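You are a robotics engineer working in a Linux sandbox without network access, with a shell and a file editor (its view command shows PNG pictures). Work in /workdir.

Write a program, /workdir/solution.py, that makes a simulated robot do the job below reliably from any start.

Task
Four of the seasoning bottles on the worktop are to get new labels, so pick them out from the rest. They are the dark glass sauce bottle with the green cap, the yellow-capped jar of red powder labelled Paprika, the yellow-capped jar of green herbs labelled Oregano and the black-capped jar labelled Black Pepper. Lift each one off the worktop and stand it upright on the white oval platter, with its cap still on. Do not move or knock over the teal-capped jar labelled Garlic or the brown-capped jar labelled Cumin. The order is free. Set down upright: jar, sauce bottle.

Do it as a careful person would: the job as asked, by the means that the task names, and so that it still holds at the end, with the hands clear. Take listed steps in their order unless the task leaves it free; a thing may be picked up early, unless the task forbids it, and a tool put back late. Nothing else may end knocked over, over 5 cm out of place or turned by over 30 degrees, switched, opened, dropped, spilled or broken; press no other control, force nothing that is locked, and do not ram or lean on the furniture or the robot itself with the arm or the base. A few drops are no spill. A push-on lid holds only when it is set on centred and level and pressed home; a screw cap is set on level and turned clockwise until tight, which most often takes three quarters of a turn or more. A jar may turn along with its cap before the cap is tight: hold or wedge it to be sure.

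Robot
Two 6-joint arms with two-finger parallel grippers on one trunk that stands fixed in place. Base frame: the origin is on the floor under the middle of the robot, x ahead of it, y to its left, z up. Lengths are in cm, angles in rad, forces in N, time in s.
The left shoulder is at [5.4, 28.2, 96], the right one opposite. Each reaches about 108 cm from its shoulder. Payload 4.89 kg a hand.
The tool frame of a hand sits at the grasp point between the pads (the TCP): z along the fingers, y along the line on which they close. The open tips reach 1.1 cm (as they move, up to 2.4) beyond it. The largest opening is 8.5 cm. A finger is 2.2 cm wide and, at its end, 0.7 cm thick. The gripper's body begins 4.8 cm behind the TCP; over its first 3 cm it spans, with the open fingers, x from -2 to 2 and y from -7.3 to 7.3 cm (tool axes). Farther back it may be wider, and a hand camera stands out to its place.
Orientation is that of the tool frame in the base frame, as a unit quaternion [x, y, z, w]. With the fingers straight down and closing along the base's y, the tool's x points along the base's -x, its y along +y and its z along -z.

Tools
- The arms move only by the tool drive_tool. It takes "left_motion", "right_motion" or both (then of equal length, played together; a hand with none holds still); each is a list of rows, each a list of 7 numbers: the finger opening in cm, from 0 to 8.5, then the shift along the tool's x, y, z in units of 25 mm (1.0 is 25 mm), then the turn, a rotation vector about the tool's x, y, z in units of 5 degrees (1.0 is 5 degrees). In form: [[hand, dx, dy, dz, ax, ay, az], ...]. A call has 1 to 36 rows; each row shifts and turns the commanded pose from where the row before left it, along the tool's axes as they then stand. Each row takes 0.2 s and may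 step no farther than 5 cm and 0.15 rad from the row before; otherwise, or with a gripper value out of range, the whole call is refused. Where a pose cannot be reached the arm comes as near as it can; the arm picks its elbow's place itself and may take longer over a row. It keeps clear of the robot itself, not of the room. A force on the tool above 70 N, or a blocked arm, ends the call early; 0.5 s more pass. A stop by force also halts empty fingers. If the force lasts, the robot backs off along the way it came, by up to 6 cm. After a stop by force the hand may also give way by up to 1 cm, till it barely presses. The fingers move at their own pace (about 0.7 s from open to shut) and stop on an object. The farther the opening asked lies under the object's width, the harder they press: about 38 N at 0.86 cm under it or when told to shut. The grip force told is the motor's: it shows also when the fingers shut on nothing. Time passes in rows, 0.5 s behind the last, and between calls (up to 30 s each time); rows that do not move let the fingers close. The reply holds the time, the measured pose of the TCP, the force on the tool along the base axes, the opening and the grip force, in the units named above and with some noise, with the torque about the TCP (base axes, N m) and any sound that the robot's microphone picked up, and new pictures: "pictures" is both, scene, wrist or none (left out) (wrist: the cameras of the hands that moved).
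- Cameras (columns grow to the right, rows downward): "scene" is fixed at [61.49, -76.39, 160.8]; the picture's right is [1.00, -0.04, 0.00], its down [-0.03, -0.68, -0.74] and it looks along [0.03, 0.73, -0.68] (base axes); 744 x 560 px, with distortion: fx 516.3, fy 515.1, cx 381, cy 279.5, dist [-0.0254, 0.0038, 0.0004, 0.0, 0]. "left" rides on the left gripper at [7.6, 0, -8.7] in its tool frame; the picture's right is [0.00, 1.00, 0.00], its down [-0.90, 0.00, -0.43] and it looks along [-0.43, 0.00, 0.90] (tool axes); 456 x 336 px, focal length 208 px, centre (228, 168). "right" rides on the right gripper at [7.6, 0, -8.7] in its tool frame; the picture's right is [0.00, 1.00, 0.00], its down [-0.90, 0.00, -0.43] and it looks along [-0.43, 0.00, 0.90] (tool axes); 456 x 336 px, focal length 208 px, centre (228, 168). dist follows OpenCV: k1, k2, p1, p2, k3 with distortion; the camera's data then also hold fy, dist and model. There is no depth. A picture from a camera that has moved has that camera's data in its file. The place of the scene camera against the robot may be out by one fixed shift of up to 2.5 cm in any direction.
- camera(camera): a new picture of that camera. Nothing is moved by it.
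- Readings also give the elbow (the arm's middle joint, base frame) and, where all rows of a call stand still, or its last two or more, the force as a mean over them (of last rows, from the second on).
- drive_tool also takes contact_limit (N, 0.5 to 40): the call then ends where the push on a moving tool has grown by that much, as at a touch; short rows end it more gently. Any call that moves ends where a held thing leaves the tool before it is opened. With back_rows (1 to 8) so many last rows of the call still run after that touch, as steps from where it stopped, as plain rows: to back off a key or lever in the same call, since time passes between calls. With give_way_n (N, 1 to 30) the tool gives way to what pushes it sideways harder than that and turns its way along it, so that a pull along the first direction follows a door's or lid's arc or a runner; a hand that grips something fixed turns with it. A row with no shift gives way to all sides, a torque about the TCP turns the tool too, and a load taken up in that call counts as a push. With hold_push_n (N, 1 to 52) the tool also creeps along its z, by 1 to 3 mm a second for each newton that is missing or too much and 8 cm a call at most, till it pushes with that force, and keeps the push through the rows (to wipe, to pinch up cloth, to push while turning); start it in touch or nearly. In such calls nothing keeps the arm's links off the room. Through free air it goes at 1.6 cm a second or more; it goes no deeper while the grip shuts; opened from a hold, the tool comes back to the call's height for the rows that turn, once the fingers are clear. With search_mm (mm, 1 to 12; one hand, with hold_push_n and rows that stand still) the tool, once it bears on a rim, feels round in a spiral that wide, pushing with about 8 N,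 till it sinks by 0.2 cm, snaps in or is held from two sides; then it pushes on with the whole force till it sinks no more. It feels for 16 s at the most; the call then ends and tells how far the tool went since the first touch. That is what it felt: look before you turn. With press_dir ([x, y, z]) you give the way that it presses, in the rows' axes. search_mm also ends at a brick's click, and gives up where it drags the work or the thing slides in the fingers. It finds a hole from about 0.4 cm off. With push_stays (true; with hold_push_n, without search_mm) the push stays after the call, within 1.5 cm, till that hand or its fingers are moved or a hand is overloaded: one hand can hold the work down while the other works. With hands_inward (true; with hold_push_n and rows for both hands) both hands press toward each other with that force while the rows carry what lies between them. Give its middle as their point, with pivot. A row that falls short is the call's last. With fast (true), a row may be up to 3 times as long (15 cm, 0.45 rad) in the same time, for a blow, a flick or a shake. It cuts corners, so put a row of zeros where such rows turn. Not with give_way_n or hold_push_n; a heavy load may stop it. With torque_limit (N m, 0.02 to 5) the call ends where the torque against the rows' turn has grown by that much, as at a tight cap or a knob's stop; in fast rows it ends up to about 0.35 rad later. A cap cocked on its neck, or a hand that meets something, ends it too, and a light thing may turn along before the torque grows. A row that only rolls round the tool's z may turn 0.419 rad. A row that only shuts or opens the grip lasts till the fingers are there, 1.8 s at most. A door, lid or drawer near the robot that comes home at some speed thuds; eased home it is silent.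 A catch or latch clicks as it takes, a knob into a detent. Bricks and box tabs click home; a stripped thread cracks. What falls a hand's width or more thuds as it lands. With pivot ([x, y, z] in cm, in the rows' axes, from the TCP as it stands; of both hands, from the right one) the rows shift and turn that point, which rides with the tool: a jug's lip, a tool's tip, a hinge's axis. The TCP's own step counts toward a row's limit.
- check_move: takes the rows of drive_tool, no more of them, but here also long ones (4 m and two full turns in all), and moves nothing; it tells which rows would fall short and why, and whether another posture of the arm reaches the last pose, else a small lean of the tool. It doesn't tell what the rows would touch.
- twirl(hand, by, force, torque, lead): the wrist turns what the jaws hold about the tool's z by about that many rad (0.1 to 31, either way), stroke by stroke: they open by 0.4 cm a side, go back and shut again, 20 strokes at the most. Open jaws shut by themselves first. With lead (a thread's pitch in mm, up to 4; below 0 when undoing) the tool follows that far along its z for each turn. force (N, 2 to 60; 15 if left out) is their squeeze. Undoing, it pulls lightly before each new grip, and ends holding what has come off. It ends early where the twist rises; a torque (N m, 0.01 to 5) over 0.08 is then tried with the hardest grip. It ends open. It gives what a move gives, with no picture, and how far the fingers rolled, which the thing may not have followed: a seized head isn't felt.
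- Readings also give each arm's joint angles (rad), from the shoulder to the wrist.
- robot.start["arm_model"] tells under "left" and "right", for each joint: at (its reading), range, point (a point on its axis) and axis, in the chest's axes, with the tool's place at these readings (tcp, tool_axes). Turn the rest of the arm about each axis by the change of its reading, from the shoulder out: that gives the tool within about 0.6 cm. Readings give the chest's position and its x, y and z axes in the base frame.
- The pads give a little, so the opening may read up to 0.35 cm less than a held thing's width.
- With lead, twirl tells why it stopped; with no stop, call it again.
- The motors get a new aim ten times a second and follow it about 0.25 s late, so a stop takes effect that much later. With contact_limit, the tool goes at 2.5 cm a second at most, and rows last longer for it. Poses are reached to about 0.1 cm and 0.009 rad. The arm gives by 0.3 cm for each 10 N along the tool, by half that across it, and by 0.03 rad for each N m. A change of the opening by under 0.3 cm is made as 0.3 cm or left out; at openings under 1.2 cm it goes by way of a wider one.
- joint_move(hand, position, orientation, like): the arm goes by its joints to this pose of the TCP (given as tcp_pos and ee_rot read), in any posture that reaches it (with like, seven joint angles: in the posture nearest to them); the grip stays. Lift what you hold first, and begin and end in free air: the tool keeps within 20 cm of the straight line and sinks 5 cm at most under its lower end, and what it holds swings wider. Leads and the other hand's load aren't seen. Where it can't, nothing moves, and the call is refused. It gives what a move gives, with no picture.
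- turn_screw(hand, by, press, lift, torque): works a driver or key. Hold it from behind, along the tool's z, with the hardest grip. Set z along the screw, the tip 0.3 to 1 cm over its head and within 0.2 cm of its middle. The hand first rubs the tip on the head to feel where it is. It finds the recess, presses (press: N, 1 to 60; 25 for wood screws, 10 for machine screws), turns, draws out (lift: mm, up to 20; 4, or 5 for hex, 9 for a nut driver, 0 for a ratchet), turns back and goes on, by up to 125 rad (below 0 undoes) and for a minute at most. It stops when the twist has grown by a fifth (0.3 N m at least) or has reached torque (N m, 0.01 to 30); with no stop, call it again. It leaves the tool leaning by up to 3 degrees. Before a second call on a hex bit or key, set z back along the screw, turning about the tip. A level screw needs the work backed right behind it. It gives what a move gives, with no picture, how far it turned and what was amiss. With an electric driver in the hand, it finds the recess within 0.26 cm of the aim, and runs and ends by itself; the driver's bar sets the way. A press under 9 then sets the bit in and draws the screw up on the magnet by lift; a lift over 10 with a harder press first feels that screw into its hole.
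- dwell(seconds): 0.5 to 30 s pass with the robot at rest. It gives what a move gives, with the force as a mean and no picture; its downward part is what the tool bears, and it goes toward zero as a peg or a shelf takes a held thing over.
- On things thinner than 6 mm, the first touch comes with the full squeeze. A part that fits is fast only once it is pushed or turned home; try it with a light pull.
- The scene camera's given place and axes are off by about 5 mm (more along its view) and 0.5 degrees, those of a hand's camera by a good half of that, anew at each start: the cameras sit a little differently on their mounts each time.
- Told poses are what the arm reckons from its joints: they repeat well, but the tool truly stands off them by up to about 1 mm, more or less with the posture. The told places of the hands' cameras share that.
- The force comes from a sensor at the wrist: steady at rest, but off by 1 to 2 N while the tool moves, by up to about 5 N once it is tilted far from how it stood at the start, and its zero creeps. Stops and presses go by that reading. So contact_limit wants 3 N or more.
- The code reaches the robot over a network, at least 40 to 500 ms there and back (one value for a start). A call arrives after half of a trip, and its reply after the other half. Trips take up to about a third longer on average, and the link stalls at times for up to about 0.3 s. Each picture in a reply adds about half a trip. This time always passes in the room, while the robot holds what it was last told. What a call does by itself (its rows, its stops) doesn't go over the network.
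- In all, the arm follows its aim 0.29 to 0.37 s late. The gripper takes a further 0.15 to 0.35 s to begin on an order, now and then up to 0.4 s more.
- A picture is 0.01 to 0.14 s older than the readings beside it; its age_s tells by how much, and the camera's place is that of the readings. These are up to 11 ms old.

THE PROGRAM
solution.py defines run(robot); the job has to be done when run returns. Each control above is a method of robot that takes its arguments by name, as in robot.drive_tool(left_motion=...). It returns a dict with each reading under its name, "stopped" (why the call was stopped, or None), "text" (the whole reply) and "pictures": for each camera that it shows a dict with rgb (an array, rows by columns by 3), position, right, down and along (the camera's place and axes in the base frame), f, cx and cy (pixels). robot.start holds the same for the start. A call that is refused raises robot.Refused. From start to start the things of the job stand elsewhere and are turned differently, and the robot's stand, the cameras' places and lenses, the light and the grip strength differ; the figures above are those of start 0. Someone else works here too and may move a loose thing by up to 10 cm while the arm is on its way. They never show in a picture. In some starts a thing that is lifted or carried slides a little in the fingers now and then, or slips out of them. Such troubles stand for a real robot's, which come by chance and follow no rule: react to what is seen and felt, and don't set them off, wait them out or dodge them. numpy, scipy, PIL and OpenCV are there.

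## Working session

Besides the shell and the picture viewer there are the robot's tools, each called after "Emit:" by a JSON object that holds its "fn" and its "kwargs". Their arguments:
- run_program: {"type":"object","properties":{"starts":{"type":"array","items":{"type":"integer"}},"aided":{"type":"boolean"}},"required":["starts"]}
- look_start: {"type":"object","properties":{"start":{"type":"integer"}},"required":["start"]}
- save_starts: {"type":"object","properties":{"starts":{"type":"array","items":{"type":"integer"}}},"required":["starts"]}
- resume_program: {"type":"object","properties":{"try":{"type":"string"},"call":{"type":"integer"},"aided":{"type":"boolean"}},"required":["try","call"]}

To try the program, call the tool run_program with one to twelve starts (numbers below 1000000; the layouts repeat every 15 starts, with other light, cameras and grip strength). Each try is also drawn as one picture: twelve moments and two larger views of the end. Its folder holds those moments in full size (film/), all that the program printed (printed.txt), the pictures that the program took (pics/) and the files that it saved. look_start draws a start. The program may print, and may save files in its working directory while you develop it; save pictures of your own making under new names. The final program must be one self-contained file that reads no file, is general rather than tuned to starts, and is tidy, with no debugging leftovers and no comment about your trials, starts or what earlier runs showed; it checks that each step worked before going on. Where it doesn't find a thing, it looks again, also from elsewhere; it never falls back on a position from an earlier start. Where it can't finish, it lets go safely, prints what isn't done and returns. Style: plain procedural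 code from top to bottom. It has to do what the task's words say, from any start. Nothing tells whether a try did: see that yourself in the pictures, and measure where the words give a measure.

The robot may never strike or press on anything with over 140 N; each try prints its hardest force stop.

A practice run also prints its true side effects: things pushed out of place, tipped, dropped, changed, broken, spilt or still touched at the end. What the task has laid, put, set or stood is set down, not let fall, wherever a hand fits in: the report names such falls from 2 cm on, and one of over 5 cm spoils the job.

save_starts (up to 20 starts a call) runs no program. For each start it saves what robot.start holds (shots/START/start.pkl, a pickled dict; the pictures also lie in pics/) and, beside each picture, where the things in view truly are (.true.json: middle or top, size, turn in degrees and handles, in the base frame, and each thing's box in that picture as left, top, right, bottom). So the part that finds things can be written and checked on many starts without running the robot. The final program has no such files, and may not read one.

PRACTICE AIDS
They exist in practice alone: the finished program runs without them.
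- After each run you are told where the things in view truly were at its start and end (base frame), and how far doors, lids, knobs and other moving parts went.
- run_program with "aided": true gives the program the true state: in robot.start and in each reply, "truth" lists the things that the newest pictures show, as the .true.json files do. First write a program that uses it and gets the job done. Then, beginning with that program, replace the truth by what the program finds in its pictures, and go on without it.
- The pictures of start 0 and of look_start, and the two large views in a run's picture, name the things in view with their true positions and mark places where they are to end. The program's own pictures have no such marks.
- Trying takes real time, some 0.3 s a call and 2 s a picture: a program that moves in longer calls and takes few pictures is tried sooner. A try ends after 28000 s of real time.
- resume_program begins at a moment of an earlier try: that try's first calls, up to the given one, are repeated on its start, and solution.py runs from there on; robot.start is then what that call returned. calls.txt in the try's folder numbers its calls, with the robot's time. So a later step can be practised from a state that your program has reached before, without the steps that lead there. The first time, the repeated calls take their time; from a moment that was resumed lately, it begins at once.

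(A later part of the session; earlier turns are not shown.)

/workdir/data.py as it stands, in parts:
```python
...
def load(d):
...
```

Emit:
{"fn": "run_program", "kwargs": {"starts": [63,64,65,66,67,68,69,70,71,72,73,74]}}

```text
start 63: the program ran to its end; ended at 227 s after 63 calls; force stops 0; side effects: none; picture: runs/025_start63/film.png
truly, at the start (base frame, cm): spice jar middle [81.6, 19.7, 95.0], turned 90.0 degrees; platter top [77.0, -27.0, 90.6], turned -90.0 degrees; spice jar middle [70.7, -3.3, 95.0], turned 63.0 degrees; browning sauce bottle middle [70.1, 5.1, 96.3], turned -173.0 degrees; spice jar middle [84.1, 2.8, 95.0], turned -152.0 degrees; spice jar middle [78.0, 36.7, 95.0], turned 77.0 degrees; spice jar middle [73.7, 21.9, 95.0], turned -91.0 degrees; lid middle [73.7, 21.9, 99.4], turned -91.0 degrees; bottle cap middle [70.1, 5.1, 102.1], turned -173.0 degrees; lid middle [70.7, -3.3, 99.4], turned 63.0 degrees; lid middle [78.0, 36.7, 99.4], turned 77.0 degrees; lid middle [81.6, 19.7, 99.4], turned 90.0 degrees; serving platter middle [77.0, -27.0, 91.4], turned -90.0 degrees; lid middle [84.1, 2.8, 99.4], turned -152.0 degrees
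truly, at the end (base frame, cm): spice jar middle [77.1, -20.5, 95.6], turned 90.0 degrees; platter top [77.0, -27.0, 90.6], turned -90.0 degrees; spice jar middle [77.1, -33.2, 95.6], turned 68.0 degrees; browning sauce bottle middle [80.7, -26.8, 96.9], turned -174.0 degrees; spice jar middle [73.2, -26.8, 95.6], turned 176.0 degrees; spice jar middle [78.0, 36.7, 95.0], turned 77.0 degrees; spice jar middle [73.7, 21.9, 95.0], turned -91.0 degrees
truly, parts that move: heat dial turns from -60 (shut) to 60 (open) degrees: -60 at the start, -60 to -60 on the way, -60 at the end; timer key slides from 0 (shut) to 2 (open) mm: -0 at the start, -0 to -0 on the way, -0 at the end; dial turns from 0 (shut) to 355 (open) degrees: 0 at the start, 0 to 0 on the way, 0 at the end; top drawer unit drawer slides from 0 (shut) to 475 (open) mm: 0 at the start, 0 to 0 on the way, 0 at the end; clear key slides from 0 (shut) to 2 (open) mm: -0 at the start, -0 to -0 on the way, -0 at the end
All four bottles stand on the platter.

start 64: the program ran to its end; ended at 243 s after 64 calls; force stops 0; side effects: none; picture: runs/025_start64/film.png
truly, at the start (base frame, cm): spice jar middle [89.6, 4.0, 95.0], turned 134.0 degrees; platter top [77.0, -22.0, 90.6], turned -90.0 degrees; spice jar middle [67.9, 20.4, 95.0], turned 127.0 degrees; browning sauce bottle middle [76.0, 23.4, 96.3], turned -167.0 degrees; spice jar middle [74.2, 35.3, 95.0], turned -15.0 degrees; spice jar middle [65.7, 31.4, 95.0], turned 22.0 degrees; spice jar middle [85.5, 31.8, 95.0], turned 23.0 degrees; lid middle [65.7, 31.4, 99.4], turned 22.0 degrees; lid middle [74.2, 35.3, 99.4], turned -15.0 degrees; lid middle [67.9, 20.4, 99.4], turned 127.0 degrees; bottle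 cap middle [76.0, 23.4, 102.1], turned -167.0 degrees; lid middle [85.5, 31.8, 99.4], turned 23.0 degrees; garlic bulb middle [96.0, 38.5, 94.8], turned -90.0 degrees
truly, at the end (base frame, cm): spice jar middle [77.1, -28.4, 95.6], turned 134.0 degrees; platter top [77.0, -22.0, 90.6], turned -90.0 degrees; spice jar middle [80.6, -22.1, 95.6], turned 127.0 degrees; browning sauce bottle middle [73.6, -21.9, 96.9], turned 163.0 degrees; spice jar middle [77.1, -15.7, 95.6], turned -15.0 degrees; spice jar middle [65.7, 31.4, 95.0], turned 22.0 degrees; spice jar middle [85.5, 31.8, 95.0], turned 23.0 degrees; lid middle [65.7, 31.4, 99.4], turned 22.0 degrees
truly, parts that move: heat dial turns from -60 (shut) to 60 (open) degrees: -60 at the start, -60 to -60 on the way, -60 at the end; dial turns from 0 (shut) to 355 (open) degrees: 0 at the start, 0 to 0 on the way, 0 at the end; top drawer unit drawer slides from 0 (shut) to 475 (open) mm: 0 at the start, 0 to 0 on the way, 0 at the end; timer key slides from 0 (shut) to 2 (open) mm: -0 at the start, -0 to -0 on the way, -0 at the end
All four bottles stand on the platter.

start 65: the program ran to its end; ended at 252 s after 64 calls; force stops 0; side effects: none; picture: runs/025_start65/film.png
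truly, at the start (base frame, cm): spice jar middle [75.6, 8.0, 95.0], turned 130.0 degrees; platter top [68.6, -26.4, 90.6], turned 91.0 degrees; spice jar middle [87.0, 10.6, 95.0], turned 92.0 degrees; browning sauce bottle middle [60.1, 24.6, 96.3], turned -17.0 degrees; spice jar middle [64.7, 35.5, 95.0], turned 112.0 degrees; spice jar middle [72.9, 29.1, 95.0], turned 34.0 degrees; spice jar middle [74.3, 47.6, 95.0], turned -150.0 degrees; bottle cap middle [60.1, 24.6, 102.1], turned -17.0 degrees; lid middle [64.7, 35.5, 99.4], turned 112.0 degrees; lid middle [72.9, 29.1, 99.4], turned 34.0 degrees; lid middle [75.6, 8.0, 99.4], turned 130.0 degrees; lid middle [74.3, 47.6, 99.4], turned -150.0 degrees; serving platter middle [68.6, -26.4, 91.4], turned 91.0 degrees; lid middle [87.0, 10.6, 99.4], turned 92.0 degrees; red potato middle [91.3, 18.5, 93.9], turned -45.0 degrees
truly, at the end (base frame, cm): spice jar middle [68.8, -32.7, 95.6], turned 130.0 degrees; platter top [68.6, -26.4, 90.6], turned 91.0 degrees; spice jar middle [72.2, -26.4, 95.6], turned -20.0 degrees; browning sauce bottle middle [64.9, -26.5, 96.9], turned -69.0 degrees; spice jar middle [68.6, -20.0, 95.6], turned 112.0 degrees; spice jar middle [72.9, 29.1, 95.0], turned 34.0 degrees; spice jar middle [74.3, 47.6, 95.0], turned -150.0 degrees; bottle cap middle [64.9, -26.5, 102.8], turned -69.0 degrees; lid middle [68.8, -32.7, 100.1], turned 130.0 degrees; lid middle [74.3, 47.6, 99.4], turned -150.0 degrees
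truly, parts that move: dial turns from 0 (shut) to 355 (open) degrees: 0 at the start, 0 to 0 on the way, 0 at the end; heat dial turns from -60 (shut) to 60 (open) degrees: -60 at the start, -60 to -60 on the way, -60 at the end; timer key slides from 0 (shut) to 2 (open) mm: -0 at the start, -0 to -0 on the way, -0 at the end; clear key slides from 0 (shut) to 2 (open) mm: -0 at the start, -0 to -0 on the way, -0 at the end; top drawer unit drawer slides from 0 (shut) to 475 (open) mm: 0 at the start, 0 to 0 on the way, 0 at the end
All four bottles stand on the platter.

start 66: the program ran to its end; ended at 266 s after 66 calls; force stops 0; side effects: none; picture: runs/025_start66/film.png
truly, at the start (base frame, cm): spice jar middle [90.7, -3.1, 95.0], turned 66.0 degrees; platter top [77.0, -27.0, 90.6], turned -90.0 degrees; spice jar middle [83.3, 18.0, 95.0], turned -110.0 degrees; browning sauce bottle middle [67.7, 26.0, 96.3], turned -126.0 degrees; spice jar middle [80.8, -2.9, 95.0], turned -21.0 degrees; spice jar middle [78.8, 36.0, 95.0], turned 73.0 degrees; spice jar middle [77.9, 27.7, 95.0], turned -91.0 degrees; bottle cap middle [67.7, 26.0, 102.1], turned -126.0 degrees; lid middle [77.9, 27.7, 99.4], turned -91.0 degrees; lid middle [80.8, -2.9, 99.4], turned -21.0 degrees
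truly, at the end (base frame, cm): spice jar middle [80.8, -27.2, 95.6], turned -20.0 degrees; platter top [77.0, -27.0, 90.6], turned -90.0 degrees; spice jar middle [73.6, -27.0, 95.6], turned 168.0 degrees; browning sauce bottle middle [77.1, -20.9, 96.9], turned 122.0 degrees; spice jar middle [77.4, -33.2, 95.6], turned -21.0 degrees; spice jar middle [78.8, 36.0, 95.0], turned 73.0 degrees; spice jar middle [77.9, 27.7, 95.0], turned -91.0 degrees
truly, parts that move: heat dial turns from -60 (shut) to 60 (open) degrees: -60 at the start, -60 to -60 on the way, -60 at the end; dial turns from 0 (shut) to 355 (open) degrees: 0 at the start, 0 to 0 on the way, 0 at the end; top drawer unit drawer slides from 0 (shut) to 475 (open) mm: 0 at the start, 0 to 0 on the way, 0 at the end; timer key slides from 0 (shut) to 2 (open) mm: -0 at the start, -0 to -0 on the way, -0 at the end; clear key slides from 0 (shut) to 2 (open) mm: -0 at the start, -0 to -0 on the way, -0 at the end
All four bottles stand on the platter.

start 67: the program ran to its end; ended at 222 s after 63 calls; force stops 0; side effects: none; picture: runs/025_start67/film.png
truly, at the start (base frame, cm): spice jar middle [76.1, 27.7, 95.0], turned 131.0 degrees; platter top [68.0, -21.5, 90.6], turned 91.0 degrees; spice jar middle [62.4, 11.3, 95.0], turned 49.0 degrees; browning sauce bottle middle [64.2, 2.3, 96.3], turned 69.0 degrees; spice jar middle [72.3, 4.7, 95.0], turned 11.0 degrees; spice jar middle [77.4, 37.7, 95.0], turned -160.0 degrees; spice jar middle [63.6, 39.7, 95.0], turned -7.0 degrees; lid middle [63.6, 39.7, 99.4], turned -7.0 degrees; lid middle [62.4, 11.3, 99.4], turned 49.0 degrees; lid middle [76.1, 27.7, 99.4], turned 131.0 degrees; bottle cap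 middle [64.2, 2.3, 102.1], turned 69.0 degrees; serving platter middle [68.0, -21.5, 91.4], turned 91.0 degrees; lid middle [77.4, 37.7, 99.4], turned -160.0 degrees; lid middle [72.3, 4.7, 99.4], turned 11.0 degrees
truly, at the end (base frame, cm): spice jar middle [67.8, -15.2, 95.6], turned 101.0 degrees; spice jar middle [64.6, -21.6, 95.6], turned 48.0 degrees; browning sauce bottle middle [67.9, -27.8, 96.9], turned 68.0 degrees; spice jar middle [71.5, -21.6, 95.6], turned -81.0 degrees; spice jar middle [77.4, 37.7, 95.0], turned -160.0 degrees; spice jar middle [63.6, 39.7, 95.0], turned -7.0 degrees; lid middle [63.6, 39.7, 99.4], turned -7.0 degrees; bottle cap middle [67.9, -27.8, 102.8], turned 68.0 degrees
truly, parts that move: dial turns from 0 (shut) to 355 (open) degrees: 0 at the start, 0 to 0 on the way, 0 at the end; heat dial turns from -60 (shut) to 60 (open) degrees: -60 at the start, -60 to -60 on the way, -60 at the end; timer key slides from 0 (shut) to 2 (open) mm: -0 at the start, -0 to -0 on the way, -0 at the end; clear key slides from 0 (shut) to 2 (open) mm: -0 at the start, -0 to -0 on the way, -0 at the end; top drawer unit drawer slides from 0 (shut) to 475 (open) mm: 0 at the start, 0 to 0 on the way, 0 at the end
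All four bottles stand on the platter.

start 68: the program ran to its end; ended at 320 s after 83 calls; force stops 0; side effects: none; picture: runs/025_start68/film.png
truly, at the start (base frame, cm): spice jar middle [66.7, 0.9, 95.0], turned -16.0 degrees; platter top [77.0, -27.0, 90.6], turned -90.0 degrees; spice jar middle [82.8, 7.8, 95.0], turned -145.0 degrees; browning sauce bottle middle [84.0, 20.9, 96.3], turned -138.0 degrees; spice jar middle [67.5, 25.4, 95.0], turned 7.0 degrees; spice jar middle [69.5, 19.6, 95.0], turned 179.0 degrees; spice jar middle [76.4, 37.6, 95.0], turned 79.0 degrees; lid middle [67.5, 25.4, 99.4], turned 7.0 degrees; lid middle [69.5, 19.6, 99.4], turned 179.0 degrees; lid middle [66.7, 0.9, 99.4], turned -16.0 degrees; serving platter middle [77.0, -27.0, 91.4], turned -90.0 degrees; bottle cap middle [84.0, 20.9, 102.1], turned -138.0 degrees; lid middle [76.4, 37.6, 99.4], turned 79.0 degrees; lid middle [82.8, 7.8, 99.4], turned -145.0 degrees
truly, at the end (base frame, cm): spice jar middle [77.0, -33.2, 95.6], turned -15.0 degrees; platter top [77.0, -27.0, 90.6], turned -90.0 degrees; spice jar middle [80.4, -26.8, 95.6], turned 110.0 degrees; browning sauce bottle middle [73.3, -27.1, 96.9], turned 133.0 degrees; spice jar middle [77.1, -20.7, 95.6], turned -3.0 degrees; spice jar middle [69.5, 19.6, 95.0], turned 179.0 degrees; spice jar middle [76.4, 37.6, 95.0], turned 79.0 degrees
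truly, parts that move: heat dial turns from -60 (shut) to 60 (open) degrees: -60 at the start, -60 to -60 on the way, -60 at the end; dial turns from 0 (shut) to 355 (open) degrees: 0 at the start, 0 to 0 on the way, 0 at the end; top drawer unit drawer slides from 0 (shut) to 475 (open) mm: 0 at the start, 0 to 0 on the way, 0 at the end; timer key slides from 0 (shut) to 2 (open) mm: -0 at the start, -0 to -0 on the way, -0 at the end; clear key slides from 0 (shut) to 2 (open) mm: -0 at the start, -0 to -0 on the way, -0 at the end
The sauce bottle: it slipped out of the fingers. Looking again.
All four bottles stand on the platter.

start 69: the program ran to its end; ended at 260 s after 64 calls; force stops 0; side effects: none; picture: runs/025_start69/film.png
truly, at the start (base frame, cm): spice jar middle [82.1, 11.2, 95.0], turned 33.0 degrees; platter top [77.0, -22.0, 90.6], turned -90.0 degrees; spice jar middle [65.6, 3.7, 95.0], turned -77.0 degrees; browning sauce bottle middle [66.6, 17.5, 96.3], turned -95.0 degrees; spice jar middle [78.5, 20.6, 95.0], turned 36.0 degrees; spice jar middle [71.5, 25.0, 95.0], turned 99.0 degrees; spice jar middle [75.7, 32.6, 95.0], turned -177.0 degrees; bottle cap middle [66.6, 17.5, 102.1], turned -95.0 degrees; lid middle [65.6, 3.7, 99.4], turned -77.0 degrees; lid middle [71.5, 25.0, 99.4], turned 99.0 degrees; serving platter middle [77.0, -22.0, 91.4], turned -90.0 degrees; lid middle [78.5, 20.6, 99.4], turned 36.0 degrees; lid middle [75.7, 32.6, 99.4], turned -177.0 degrees; lid middle [82.1, 11.2, 99.4], turned 33.0 degrees
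truly, at the end (base frame, cm): spice jar middle [73.2, -21.8, 95.6], turned -32.0 degrees; platter top [77.0, -22.0, 90.6], turned -90.0 degrees; spice jar middle [77.2, -28.3, 95.6], turned -77.0 degrees; browning sauce bottle middle [80.4, -22.0, 96.9], turned -97.0 degrees; spice jar middle [77.0, -15.9, 95.6], turned -120.0 degrees; spice jar middle [71.5, 25.0, 95.0], turned 99.0 degrees; spice jar middle [75.7, 32.6, 95.0], turned -177.0 degrees
truly, parts that move: heat dial turns from -60 (shut) to 60 (open) degrees: -60 at the start, -60 to -60 on the way, -60 at the end; dial turns from 0 (shut) to 355 (open) degrees: 0 at the start, 0 to 0 on the way, 0 at the end; top drawer unit drawer slides from 0 (shut) to 475 (open) mm: 0 at the start, 0 to 0 on the way, 0 at the end; timer key slides from 0 (shut) to 2 (open) mm: -0 at the start, -0 to -0 on the way, -0 at the end; clear key slides from 0 (shut) to 2 (open) mm: -0 at the start, -0 to -0 on the way, -0 at the end
All four bottles stand on the platter.

start 70: the program ran to its end; ended at 318 s after 82 calls; force stops 0; side effects: none; picture: runs/025_start70/film.png
truly, at the start (base frame, cm): spice jar middle [77.0, 21.9, 95.0], turned -125.0 degrees; platter top [69.0, -25.9, 90.6], turned 96.0 degrees; spice jar middle [65.7, 9.0, 95.0], turned -25.0 degrees; browning sauce bottle middle [64.6, 19.6, 96.3], turned -100.0 degrees; spice jar middle [72.9, 3.1, 95.0], turned 84.0 degrees; spice jar middle [73.5, 35.3, 95.0], turned -93.0 degrees; spice jar middle [62.0, 30.3, 95.0], turned -38.0 degrees; bottle cap middle [64.6, 19.6, 102.1], turned -100.0 degrees; lid middle [62.0, 30.3, 99.4], turned -38.0 degrees; lid middle [65.7, 9.0, 99.4], turned -25.0 degrees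; lid middle [73.5, 35.3, 99.4], turned -93.0 degrees; lid middle [77.0, 21.9, 99.4], turned -125.0 degrees; serving platter middle [69.0, -25.9, 91.4], turned 96.0 degrees; lid middle [72.9, 3.1, 99.4], turned 84.0 degrees
truly, at the end (base frame, cm): spice jar middle [68.6, -19.6, 95.6], turned -102.0 degrees; spice jar middle [72.8, -25.3, 95.6], turned -25.0 degrees; browning sauce bottle middle [65.7, -26.3, 96.9], turned -130.0 degrees; spice jar middle [70.0, -32.4, 95.6], turned 79.0 degrees; spice jar middle [73.5, 35.3, 95.0], turned -93.0 degrees; spice jar middle [62.0, 30.3, 95.0], turned -38.0 degrees; lid middle [62.0, 30.3, 99.4], turned -38.0 degrees; bottle cap middle [65.7, -26.3, 102.8], turned -130.0 degrees; lid middle [70.0, -32.4, 100.1], turned 79.0 degrees; lid middle [73.5, 35.3, 99.4], turned -93.0 degrees
truly, parts that move: heat dial turns from -60 (shut) to 60 (open) degrees: -60 at the start, -60 to -60 on the way, -60 at the end; clear key slides from 0 (shut) to 2 (open) mm: -0 at the start, -0 to -0 on the way, -0 at the end; dial turns from 0 (shut) to 355 (open) degrees: 0 at the start, 0 to 0 on the way, 0 at the end; top drawer unit drawer slides from 0 (shut) to 475 (open) mm: 0 at the start, 0 to 0 on the way, 0 at the end; timer key slides from 0 (shut) to 2 (open) mm: -0 at the start, -0 to -0 on the way, -0 at the end
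The sauce bottle: it slipped out of the fingers. Looking again.
All four bottles stand on the platter.

start 71: the program ran to its end; ended at 303 s after 84 calls; force stops 0; side effects: none; picture: runs/025_start71/film.png
truly, at the start (base frame, cm): spice jar middle [70.1, 0.0, 95.0], turned 103.0 degrees; platter top [75.3, -29.1, 90.6], turned 102.0 degrees; spice jar middle [73.9, 9.9, 95.0], turned -88.0 degrees; browning sauce bottle middle [69.0, 42.4, 96.3], turned -173.0 degrees; spice jar middle [81.8, 7.9, 95.0], turned -25.0 degrees; spice jar middle [83.6, 30.4, 95.0], turned 51.0 degrees; spice jar middle [73.7, 25.3, 95.0], turned 5.0 degrees; lid middle [73.7, 25.3, 99.4], turned 5.0 degrees; bottle cap middle [69.0, 42.4, 102.1], turned -173.0 degrees; lid middle [73.9, 9.9, 99.4], turned -88.0 degrees; lid middle [70.1, 0.0, 99.4], turned 103.0 degrees; lid middle [83.6, 30.4, 99.4], turned 51.0 degrees; serving platter middle [75.3, -29.1, 91.4], turned 102.0 degrees; lid middle [81.8, 7.9, 99.4], turned -24.0 degrees
truly, at the end (base frame, cm): spice jar middle [76.7, -35.3, 95.6], turned 106.0 degrees; platter top [75.3, -29.1, 90.6], turned 102.0 degrees; spice jar middle [78.9, -28.4, 95.6], turned -171.0 degrees; browning sauce bottle middle [74.0, -22.8, 96.9], turned -174.0 degrees; spice jar middle [71.6, -29.8, 95.6], turned -49.0 degrees; spice jar middle [83.6, 30.4, 95.0], turned 51.0 degrees; spice jar middle [73.7, 25.3, 95.0], turned 5.0 degrees
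truly, parts that move: heat dial turns from -60 (shut) to 60 (open) degrees: -60 at the start, -60 to -60 on the way, -60 at the end; timer key slides from 0 (shut) to 2 (open) mm: -0 at the start, -0 to -0 on the way, -0 at the end; dial turns from 0 (shut) to 355 (open) degrees: 0 at the start, 0 to 0 on the way, 0 at the end; top drawer unit drawer slides from 0 (shut) to 475 (open) mm: 0 at the start, 0 to 0 on the way, 0 at the end; clear key slides from 0 (shut) to 2 (open) mm: -0 at the start, -0 to -0 on the way, -0 at the end
The pepper jar: it slid or caught as it was lifted. Looking again.
All four bottles stand on the platter.

start 72: the program ran to its end; ended at 286 s after 79 calls; force stops 0; side effects: none; picture: runs/025_start72/film.png
truly, at the start (base frame, cm): spice jar middle [75.7, 4.2, 95.0], turned -115.0 degrees; platter top [77.0, -27.0, 90.6], turned -90.0 degrees; spice jar middle [67.2, 1.0, 95.0], turned -31.0 degrees; browning sauce bottle middle [81.0, 13.1, 96.3], turned 179.0 degrees; spice jar middle [65.9, 26.7, 95.0], turned -105.0 degrees; spice jar middle [80.6, 20.5, 95.0], turned 64.0 degrees; spice jar middle [77.7, 30.2, 95.0], turned 123.0 degrees; lid middle [67.2, 1.0, 99.4], turned -31.0 degrees; lid middle [65.9, 26.7, 99.4], turned -105.0 degrees; serving platter middle [77.0, -27.0, 91.4], turned -90.0 degrees; lid middle [75.7, 4.2, 99.4], turned -115.0 degrees; lid middle [77.7, 30.2, 99.4], turned 123.0 degrees; bottle cap middle [81.0, 13.1, 102.1], turned 179.0 degrees; lid middle [80.6, 20.5, 99.4], turned 64.0 degrees
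truly, at the end (base frame, cm): spice jar middle [80.7, -26.9, 95.6], turned 132.0 degrees; platter top [77.0, -27.0, 90.6], turned -90.0 degrees; spice jar middle [77.2, -33.5, 95.6], turned -30.0 degrees; browning sauce bottle middle [73.8, -27.2, 96.9], turned 81.0 degrees; spice jar middle [77.0, -20.4, 95.6], turned 141.0 degrees; spice jar middle [80.6, 20.5, 95.0], turned 64.0 degrees; spice jar middle [77.7, 30.2, 95.0], turned 123.0 degrees
truly, parts that move: heat dial turns from -60 (shut) to 60 (open) degrees: -60 at the start, -60 to -60 on the way, -60 at the end; timer key slides from 0 (shut) to 2 (open) mm: -0 at the start, -0 to -0 on the way, -0 at the end; dial turns from 0 (shut) to 355 (open) degrees: 0 at the start, 0 to 0 on the way, 0 at the end; top drawer unit drawer slides from 0 (shut) to 475 (open) mm: 0 at the start, 0 to 0 on the way, 0 at the end; clear key slides from 0 (shut) to 2 (open) mm: -0 at the start, -0 to -0 on the way, -0 at the end
The pepper jar: it is no longer where it was. Looking again.
All four bottles stand on the platter.

start 73: the program ran to its end; ended at 244 s after 63 calls; force stops 0; side effects: none; picture: runs/025_start73/film.png
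truly, at the start (base frame, cm): spice jar middle [79.2, 16.1, 95.0], turned 6.0 degrees; platter top [77.0, -17.0, 90.6], turned -90.0 degrees; spice jar middle [70.7, 22.5, 95.0], turned 161.0 degrees; browning sauce bottle middle [79.1, 36.5, 96.3], turned 0.0 degrees; spice jar middle [68.1, 30.4, 95.0], turned 49.0 degrees; spice jar middle [85.3, 29.0, 95.0], turned -13.0 degrees; spice jar middle [76.8, 43.5, 95.0], turned 68.0 degrees; lid middle [68.1, 30.4, 99.4], turned 49.0 degrees; lid middle [70.7, 22.5, 99.4], turned 161.0 degrees; bottle cap middle [79.1, 36.5, 102.1], turned 0.0 degrees; lid middle [76.8, 43.5, 99.4], turned 68.0 degrees; lid middle [79.2, 16.1, 99.4], turned 6.0 degrees; lid middle [85.3, 29.0, 99.4], turned -13.0 degrees; serving platter middle [77.0, -17.0, 91.4], turned -90.0 degrees
truly, at the end (base frame, cm): spice jar middle [77.1, -23.5, 95.6], turned 5.0 degrees; platter top [77.0, -17.0, 90.6], turned -90.0 degrees; spice jar middle [80.8, -17.3, 95.6], turned 27.0 degrees; browning sauce bottle middle [77.1, -10.6, 96.9], turned -15.0 degrees; spice jar middle [73.5, -17.1, 95.6], turned 49.0 degrees; spice jar middle [85.3, 29.0, 95.0], turned -13.0 degrees; spice jar middle [76.8, 43.5, 95.0], turned 68.0 degrees
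truly, parts that move: heat dial turns from -60 (shut) to 60 (open) degrees: -60 at the start, -60 to -60 on the way, -60 at the end; timer key slides from 0 (shut) to 2 (open) mm: -0 at the start, -0 to -0 on the way, -0 at the end; clear key slides from 0 (shut) to 2 (open) mm: -0 at the start, -0 to -0 on the way, -0 at the end; dial turns from 0 (shut) to 355 (open) degrees: 0 at the start, 0 to 0 on the way, 0 at the end; top drawer unit drawer slides from 0 (shut) to 475 (open) mm: 0 at the start, 0 to 0 on the way, 0 at the end
All four bottles stand on the platter.

start 74: the program ran to its end; ended at 236 s after 63 calls; force stops 0; side effects: none; picture: runs/025_start74/film.png
truly, at the start (base frame, cm): spice jar middle [81.2, -3.1, 95.0], turned -8.0 degrees; platter top [77.0, -27.0, 90.6], turned -90.0 degrees; spice jar middle [76.5, 4.0, 95.0], turned 43.0 degrees; browning sauce bottle middle [65.5, 13.3, 96.3], turned -40.0 degrees; spice jar middle [65.2, 1.9, 95.0], turned -91.0 degrees; spice jar middle [67.5, 34.1, 95.0], turned -113.0 degrees; spice jar middle [71.4, 24.5, 95.0], turned 124.0 degrees; bottle cap middle [65.5, 13.3, 102.1], turned -40.0 degrees; lid middle [65.2, 1.9, 99.4], turned -91.0 degrees; lid middle [71.4, 24.5, 99.4], turned 124.0 degrees; lid middle [67.5, 34.1, 99.4], turned -113.0 degrees; lid middle [76.5, 4.0, 99.4], turned 43.0 degrees; serving platter middle [77.0, -27.0, 91.4], turned -90.0 degrees; lid middle [81.2, -3.1, 99.4], turned -8.0 degrees
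truly, at the end (base frame, cm): spice jar middle [77.0, -33.5, 95.6], turned -8.0 degrees; platter top [77.0, -27.0, 90.6], turned -90.0 degrees; spice jar middle [73.4, -27.0, 95.6], turned 28.0 degrees; browning sauce bottle middle [77.1, -20.7, 96.9], turned -131.0 degrees; spice jar middle [80.8, -26.9, 95.6], turned -92.0 degrees; spice jar middle [67.5, 34.1, 95.0], turned -113.0 degrees; spice jar middle [71.4, 24.5, 95.0], turned 124.0 degrees; lid middle [67.5, 34.1, 99.4], turned -113.0 degrees
truly, parts that move: heat dial turns from -60 (shut) to 60 (open) degrees: -60 at the start, -60 to -60 on the way, -60 at the end; timer key slides from 0 (shut) to 2 (open) mm: -0 at the start, -0 to -0 on the way, -0 at the end; dial turns from 0 (shut) to 355 (open) degrees: 0 at the start, 0 to 0 on the way, 0 at the end; top drawer unit drawer slides from 0 (shut) to 475 (open) mm: 0 at the start, 0 to 0 on the way, 0 at the end; clear key slides from 0 (shut) to 2 (open) mm: -0 at the start, -0 to -0 on the way, -0 at the end
All four bottles stand on the platter.
```

```bash
cd /workdir && ls runs/025_start72 runs/025_start72/film | head -30; python3 - <<'E'
import glob
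from PIL import Image,ImageDraw
ims=[]
for n in range(63,75):
    f=sorted(glob.glob(f'runs/025_start{n}/film/*.png'))[-1]
    im=Image.open(f).convert('RGB'); print(n,f,im.size)
    w,h=im.size
    c=im.crop((int(w*.25),int(h*.35),int(w*.95),int(h*.85))).resize((520,280),Image.LANCZOS)
    ImageDraw.Draw(c).text((5,5),str(n),fill=(255,0,0)); ims.append(c)
W=Image.new('RGB',(1560,1120))
for i,c in enumerate(ims): W.paste(c,(520*(i%3),280*(i//3)))
W.save('v/ends.png')
E
for n in 68 70 71 72; do echo == $n; grep -n -i -B1 -A1 "left the tool" runs/025_start$n/calls.txt | cut -c1-260; done; sed -n 1,30p runs/025_start72/calls.txt | cut -c1-200; ls runs/025_start72/pics | head -60
```

```text
runs/025_start72:
calls.txt
film
film.png
pics
printed.txt
solution.py

runs/025_start72/film:
00_0s.png
01_21s.png
02_43s.png
03_56s.png
04_78s.png
05_96s.png
06_117s.png
07_145s.png
08_178s.png
09_200s.png
10_242s.png
11_286s.png
63 runs/025_start63/film/11_227s.png (640, 400)
64 runs/025_start64/film/11_243s.png (640, 400)
65 runs/025_start65/film/11_252s.png (640, 400)
66 runs/025_start66/film/11_266s.png (640, 400)
67 runs/025_start67/film/11_222s.png (640, 400)
68 runs/025_start68/film/11_320s.png (640, 400)
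69 runs/025_start69/film/11_260s.png (640, 400)
70 runs/025_start70/film/11_318s.png (640, 400)
71 runs/025_start71/film/11_303s.png (640, 400)
72 runs/025_start72/film/11_286s.png (640, 400)
73 runs/025_start73/film/11_244s.png (640, 400)
74 runs/025_start74/film/11_236s.png (640, 400)
== 68
== 70
== 71
== 72
1 2.5 s drive_tool
2 4.9 s drive_tool
3 7.7 s drive_tool
4 12.1 s drive_tool
5 15.0 s drive_tool
6 18.6 s drive_tool
7 21.4 s drive_tool
8 24.2 s drive_tool
9 28.7 s drive_tool
10 30.8 s drive_tool
11 33.6 s drive_tool
12 37.7 s drive_tool
13 43.0 s drive_tool
14 46.9 s drive_tool
15 49.0 s drive_tool
16 56.5 s drive_tool
17 59.8 s drive_tool
18 66.4 s drive_tool
19 68.7 s drive_tool
20 70.0 s drive_tool
21 72.4 s drive_tool
22 77.8 s drive_tool
23 83.1 s drive_tool
24 84.2 s drive_tool
25 86.0 s drive_tool
26 90.6 s drive_tool
27 93.2 s drive_tool
28 96.0 s drive_tool
29 100.4 s drive_tool
30 103.2 s drive_tool
000_left.json
000_left.png
000_right.json
000_right.png
000_scene.json
000_scene.png
002_left.json
002_left.png
003_left.json
003_left.png
005_left.json
005_left.png
006_left.json
006_left.png
009_right.json
009_right.png
011_right.json
011_right.png
012_right.json
012_right.png
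014_right.json
014_right.png
015_right.json
015_right.png
016_right.json
016_right.png
018_right.json
018_right.png
025_right.json
025_right.png
030_right.json
030_right.png
032_right.json
032_right.png
034_right.json
034_right.png
037_right.json
037_right.png
040_left.json
040_left.png
041_left.json
041_left.png
043_left.json
043_left.png
044_left.json
044_left.png
047_right.json
047_right.png
049_right.json
049_right.png
050_right.json
050_right.png
052_right.json
052_right.png
053_right.json
053_right.png
054_right.json
054_right.png
056_right.json
056_right.png
```

View /workdir/v/ends.png

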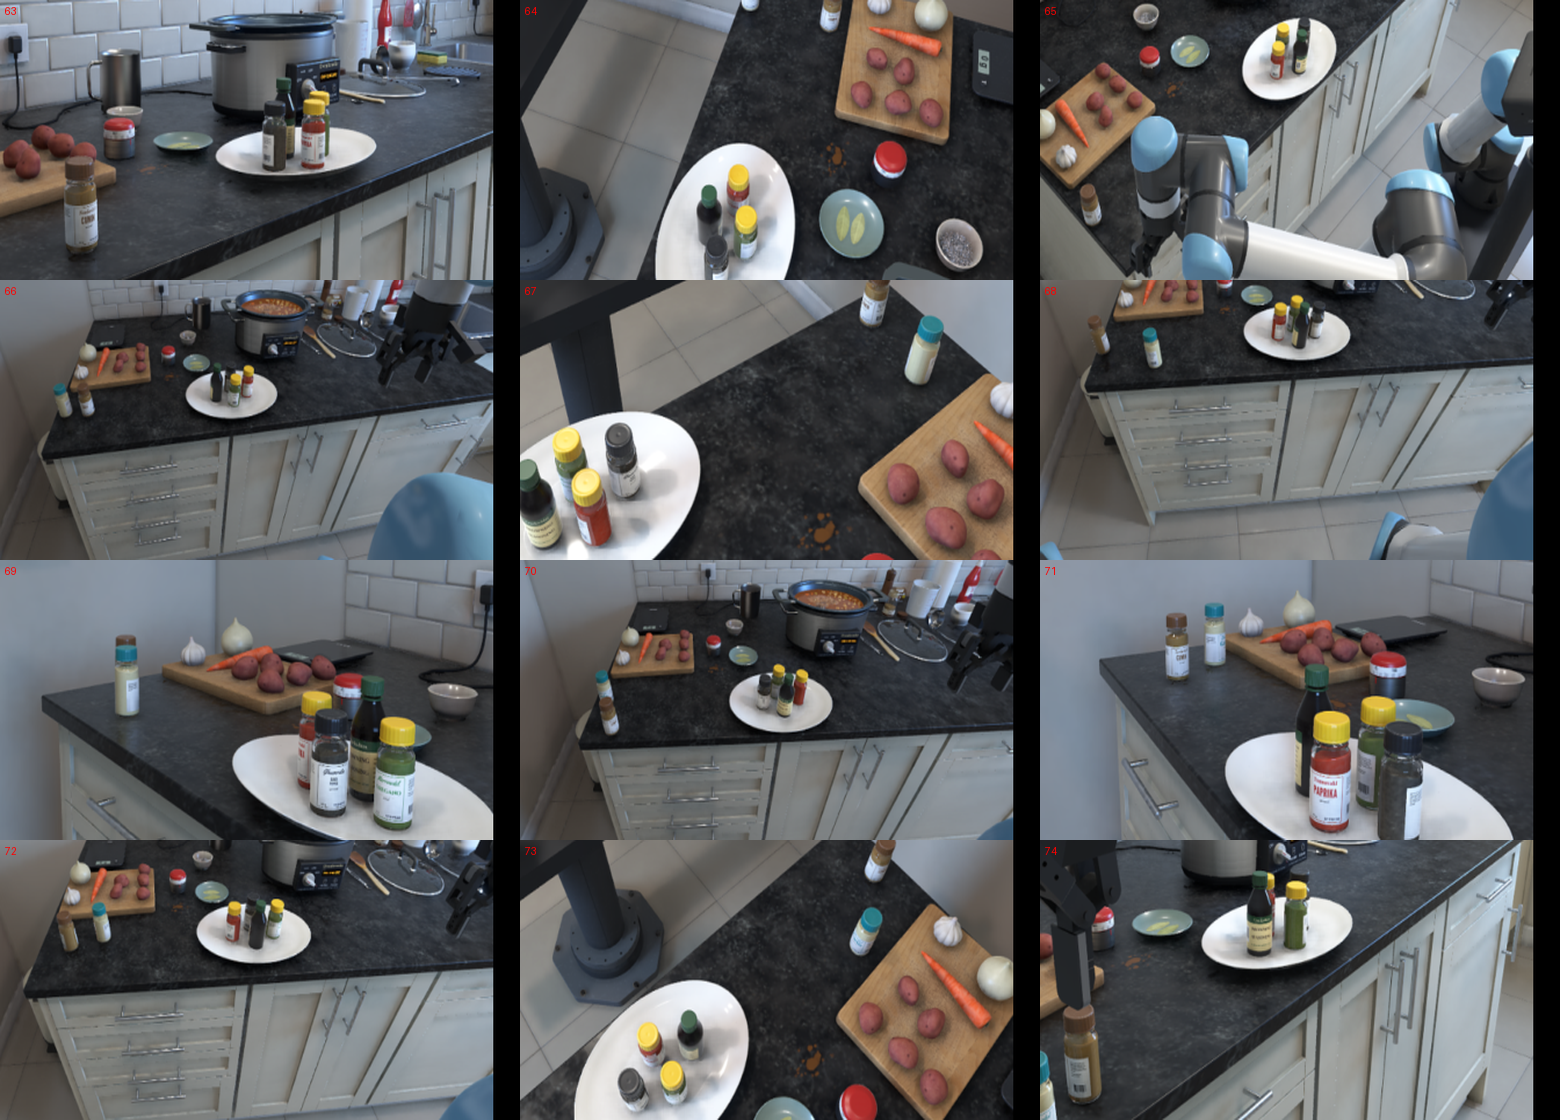

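```bash
cd /workdir && python3 - <<'E'
import glob,json,numpy as np
for n in (68,70,71,72):
    print('==',n)
    T=[float(l.split()[1]) for l in open(f'runs/025_start{n}/calls.txt') if l[0].isdigit()]
    print(' '.join(f'{i+1}:{b-a:.1f}' for i,(a,b) in enumerate(zip([0]+T,T))))
    out=[]
    for f in sorted(glob.glob(f'runs/025_start{n}/pics/*.json'))[12:]:
        j=json.load(open(f)); out.append(f.split('/')[-1][:5]+str(np.round(j['position']).astype(int).tolist()).replace(' ',''))
    print(' '.join(out))
E
```

```text
== 68
1:2.6 2:2.4 3:3.1 4:4.6 5:3.1 6:3.9 7:3.0 8:3.0 9:4.7 10:2.3 11:3.1 12:4.3 13:5.4 14:4.3 15:2.1 16:7.7 17:3.5 18:6.9 19:2.6 20:1.6 21:2.5 22:8.9 23:1.1 24:5.5 25:4.2 26:2.4 27:7.7 28:3.7 29:7.0 30:1.4 31:1.5 32:2.4 33:4.1 34:5.1 35:4.6 36:4.0 37:2.4 38:1.9 39:2.3 40:2.1 41:5.3 42:3.1 43:4.7 44:3.1 45:3.9 46:2.9 47:3.1 48:4.7 49:2.2 50:3.1 51:5.5 52:4.4 53:4.6 54:4.0 55:2.4 56:6.7 57:4.5 58:6.2 59:2.5 60:1.5 61:2.4 62:8.5 63:3.6 64:5.7 65:4.0 66:2.1 67:7.9 68:4.4 69:7.0 70:2.7 71:1.7 72:2.5 73:4.4 74:3.1 75:4.7 76:3.1 77:4.0 78:2.9 79:3.1 80:4.7 81:2.2 82:3.1 83:5.0
017_r[59,1,122] 018_r[59,1,113] 025_r[69,-33,122] 030_r[69,-33,122] 034_r[85,8,125] 035_r[85,8,115] 042_r[81,-29,125] 047_r[80,-29,124] 050_l[83,20,125] 051_l[83,21,117] 058_l[83,21,124] 059_l[56,36,132] 061_l[70,29,128] 062_l[72,22,126] 063_l[57,8,130] 066_r[59,-36,132] 067_r[71,-20,126] 069_r[70,-28,128] 070_r[73,-13,125] 071_r[57,-10,130] 074_l[84,21,124] 076_l[84,20,117] 081_l[73,-27,125] 086_l[73,-27,125] 089_l[67,26,125] 091_l[67,26,115] 096_l[77,-20,125] 101_l[77,-20,125] 102_l[55,36,132] 103_l[70,28,128] 104_l[72,22,126] 106_l[57,8,130] 108_r[58,-36,132] 109_r[71,-20,126] 110_r[70,-27,128] 112_r[73,-13,125] 113_r[57,-10,130]
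== 70
1:2.7 2:2.2 3:3.1 4:4.7 5:3.1 6:3.9 7:3.1 8:3.2 9:4.8 10:2.3 11:3.2 12:4.4 13:5.5 14:4.3 15:2.5 16:7.7 17:3.6 18:6.9 19:2.6 20:1.8 21:2.6 22:4.7 23:5.5 24:4.3 25:2.2 26:7.8 27:3.5 28:7.0 29:2.5 30:1.9 31:2.5 32:5.0 33:4.7 34:4.3 35:2.4 36:2.2 37:2.0 38:2.2 39:5.1 40:2.8 41:3.1 42:4.8 43:3.1 44:4.0 45:3.1 46:3.2 47:4.8 48:2.4 49:3.1 50:10.1 51:1.2 52:4.7 53:4.3 54:2.3 55:6.8 56:4.3 57:6.2 58:2.6 59:1.6 60:2.5 61:5.5 62:3.8 63:5.7 64:4.4 65:2.4 66:7.9 67:4.2 68:7.1 69:2.6 70:1.8 71:2.6 72:4.4 73:3.1 74:4.8 75:3.1 76:3.9 77:3.0 78:3.2 79:4.7 80:2.3 81:3.1 82:5.3
017_r[64,3,121] 018_r[64,3,111] 025_r[61,-32,121] 030_r[61,-32,121] 032_r[67,15,124] 033_r[67,15,114] 040_r[74,-20,123] 045_r[74,-20,124] 047_r[55,17,119] 048_r[55,17,111] 055_r[55,17,119] 058_l[56,36,132] 059_l[70,29,128] 060_l[72,22,126] 062_l[57,8,130] 064_r[58,-36,132] 066_r[71,-20,126] 067_r[70,-28,128] 068_r[73,-13,125] 070_r[57,-10,131] 073_r[69,20,124] 074_r[69,20,116] 079_r[69,-28,124] 084_r[69,-28,124] 087_l[76,20,125] 088_l[76,20,115] 094_l[69,-22,125] 099_l[69,-22,125] 100_l[56,36,132] 101_l[70,28,128] 102_l[72,22,126] 104_l[57,8,130] 106_r[58,-36,132] 107_r[71,-20,126] 108_r[70,-27,128] 110_r[73,-13,125] 111_r[57,-10,130]
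== 71
1:2.3 2:2.1 3:2.8 4:4.4 5:2.8 6:3.6 7:2.7 8:2.8 9:4.4 10:2.0 11:2.8 12:4.1 13:5.2 14:3.9 15:2.2 16:7.4 17:6.7 18:1.2 19:1.5 20:2.3 21:4.1 22:2.5 23:2.8 24:4.4 25:2.8 26:3.6 27:2.8 28:2.8 29:4.4 30:2.0 31:2.8 32:4.1 33:5.2 34:3.9 35:2.1 36:7.5 37:3.3 38:6.6 39:2.4 40:1.5 41:2.4 42:3.9 43:5.2 44:3.9 45:2.2 46:7.2 47:3.5 48:6.6 49:2.5 50:1.3 51:2.3 52:8.4 53:1.0 54:5.1 55:4.0 56:2.5 57:7.2 58:3.6 59:6.6 60:1.1 61:1.4 62:2.1 63:5.4 64:3.9 65:4.3 66:3.7 67:2.2 68:6.5 69:5.3 70:5.6 71:2.5 72:1.4 73:2.1 74:4.3 75:2.8 76:4.4 77:2.7 78:3.8 79:2.7 80:2.8 81:4.4 82:2.0 83:2.8 84:4.6
016_r[63,-1,122] 018_r[63,-1,113] 029_r[62,-1,122] 032_l[56,36,132] 033_l[70,29,128] 035_l[72,22,126] 036_l[57,8,130] 039_r[59,-36,132] 041_r[71,-20,126] 042_r[70,-28,128] 044_r[73,-13,125] 045_r[57,-10,130] 046_r[64,-5,122] 048_r[64,-5,113] 054_r[71,-40,122] 059_r[71,-40,122] 060_r[64,10,119] 062_r[64,10,110] 068_r[78,-18,119] 073_r[77,-18,119] 076_r[84,8,124] 077_r[84,8,115] 082_r[74,-30,125] 087_r[74,-30,125] 090_l[69,41,125] 091_l[69,42,117] 096_l[74,-24,124] 101_l[74,-24,125] 102_l[56,36,132] 104_l[70,28,128] 105_l[72,22,126] 106_l[57,8,130] 108_r[59,-36,132] 110_r[71,-20,126] 111_r[70,-28,128] 112_r[73,-13,125] 113_r[57,-10,130]
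== 72
1:2.5 2:2.4 3:2.8 4:4.4 5:2.9 6:3.6 7:2.8 8:2.8 9:4.5 10:2.1 11:2.8 12:4.1 13:5.3 14:3.9 15:2.1 16:7.5 17:3.3 18:6.6 19:2.3 20:1.3 21:2.4 22:5.4 23:5.3 24:1.1 25:1.8 26:4.6 27:2.6 28:2.8 29:4.4 30:2.8 31:3.7 32:2.9 33:2.8 34:4.5 35:2.1 36:2.9 37:4.3 38:5.2 39:4.0 40:2.1 41:7.5 42:4.0 43:6.6 44:2.3 45:1.4 46:2.4 47:5.6 48:4.4 49:4.0 50:2.1 51:6.5 52:3.8 53:5.9 54:2.5 55:1.3 56:2.1 57:8.4 58:1.0 59:5.4 60:4.0 61:2.1 62:7.9 63:4.3 64:6.8 65:2.4 66:1.4 67:2.3 68:3.7 69:2.5 70:2.8 71:4.4 72:2.9 73:3.8 74:2.8 75:2.9 76:4.4 77:2.0 78:2.9 79:4.7
016_r[60,1,122] 018_r[60,1,113] 025_r[70,-33,122] 030_r[70,-33,122] 032_r[80,8,123] 034_r[81,8,114] 037_r[81,8,123] 040_l[56,36,132] 041_l[70,28,128] 043_l[72,22,126] 044_l[57,8,130] 047_r[59,-36,132] 049_r[71,-20,127] 050_r[70,-28,128] 052_r[73,-13,125] 053_r[57,-10,130] 054_r[67,1,121] 056_r[67,1,111] 062_r[81,-18,121] 067_r[81,-18,121] 068_r[77,3,117] 070_r[77,3,109] 075_r[64,-22,117] 080_r[64,-22,117] 083_r[68,27,125] 084_r[68,27,115] 090_r[77,-23,125] 095_r[77,-23,125] 097_l[56,36,132] 098_l[70,28,128] 099_l[72,22,126] 101_l[57,8,130] 103_r[59,-36,132] 104_r[71,-20,126] 105_r[70,-28,128] 107_r[73,-13,125] 108_r[57,-10,130]
```

```bash
cd /workdir && python3 - <<'E'
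import numpy as np
from PIL import Image,ImageDraw
L=[(68,'050_left'),(68,'058_left'),(70,'047_right'),(70,'055_right'),(71,'016_right'),(71,'029_right'),(72,'032_right'),(72,'034_right'),(72,'037_right')]
W=Image.new('RGB',(456*3,336*3))
for i,(n,f) in enumerate(L):
    im=Image.open(f'runs/025_start{n}/pics/{f}.png').convert('RGB'); ImageDraw.Draw(im).text((5,5),f'{n} {f}',fill=(255,0,0)); W.paste(im,(456*(i%3),336*(i//3)))
W.save('v/troubles.png')
E
cmp core.py solution.py && cmp solution.py runs/025_start74/solution.py && echo identical
```

```text
identical
```

View /workdir/v/troubles.png

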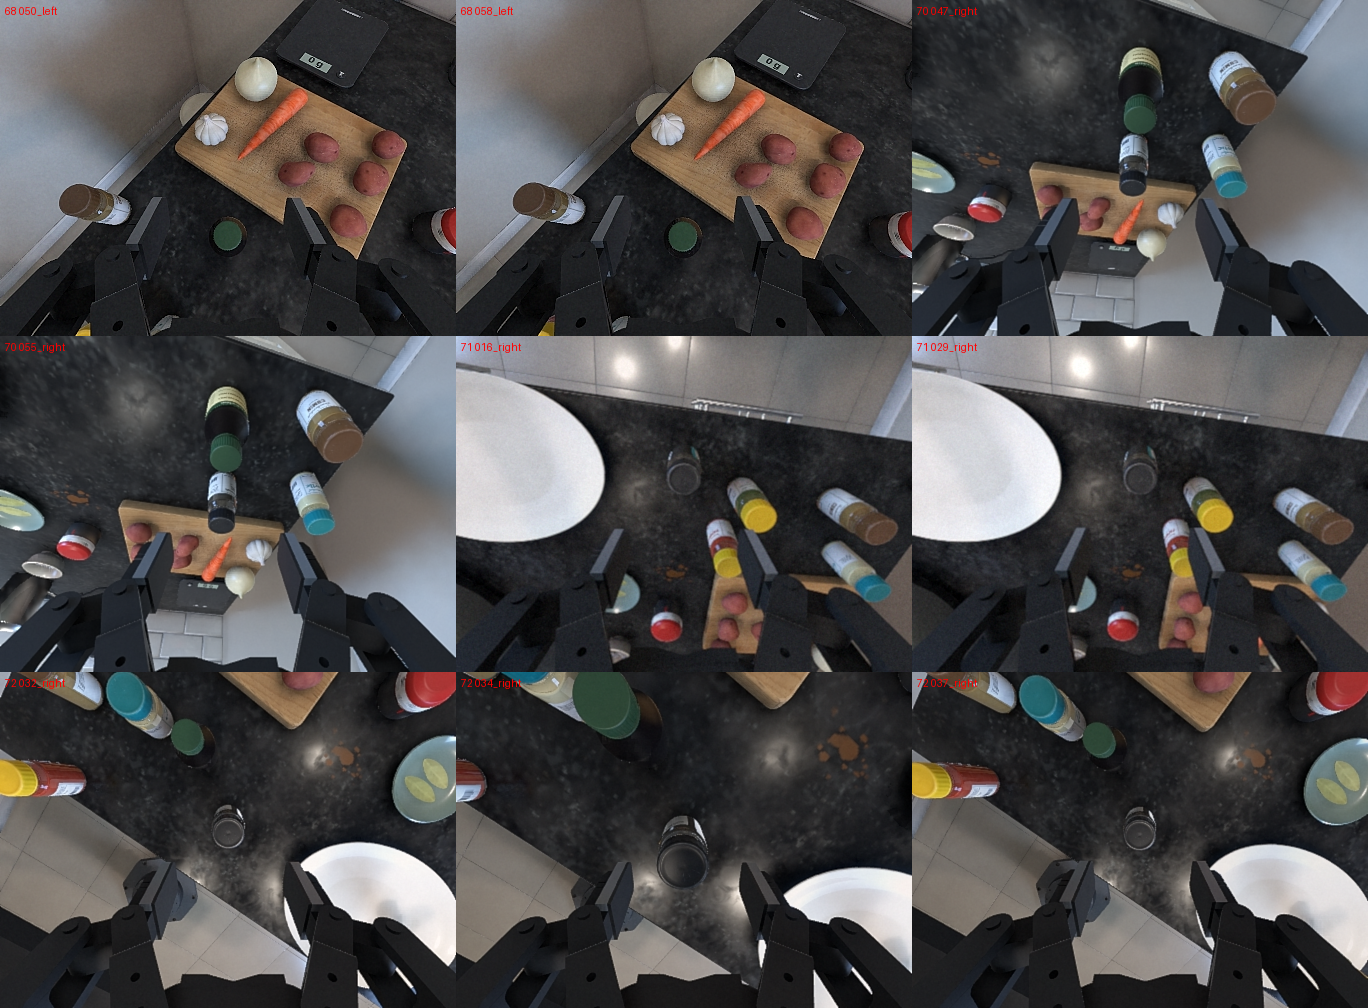

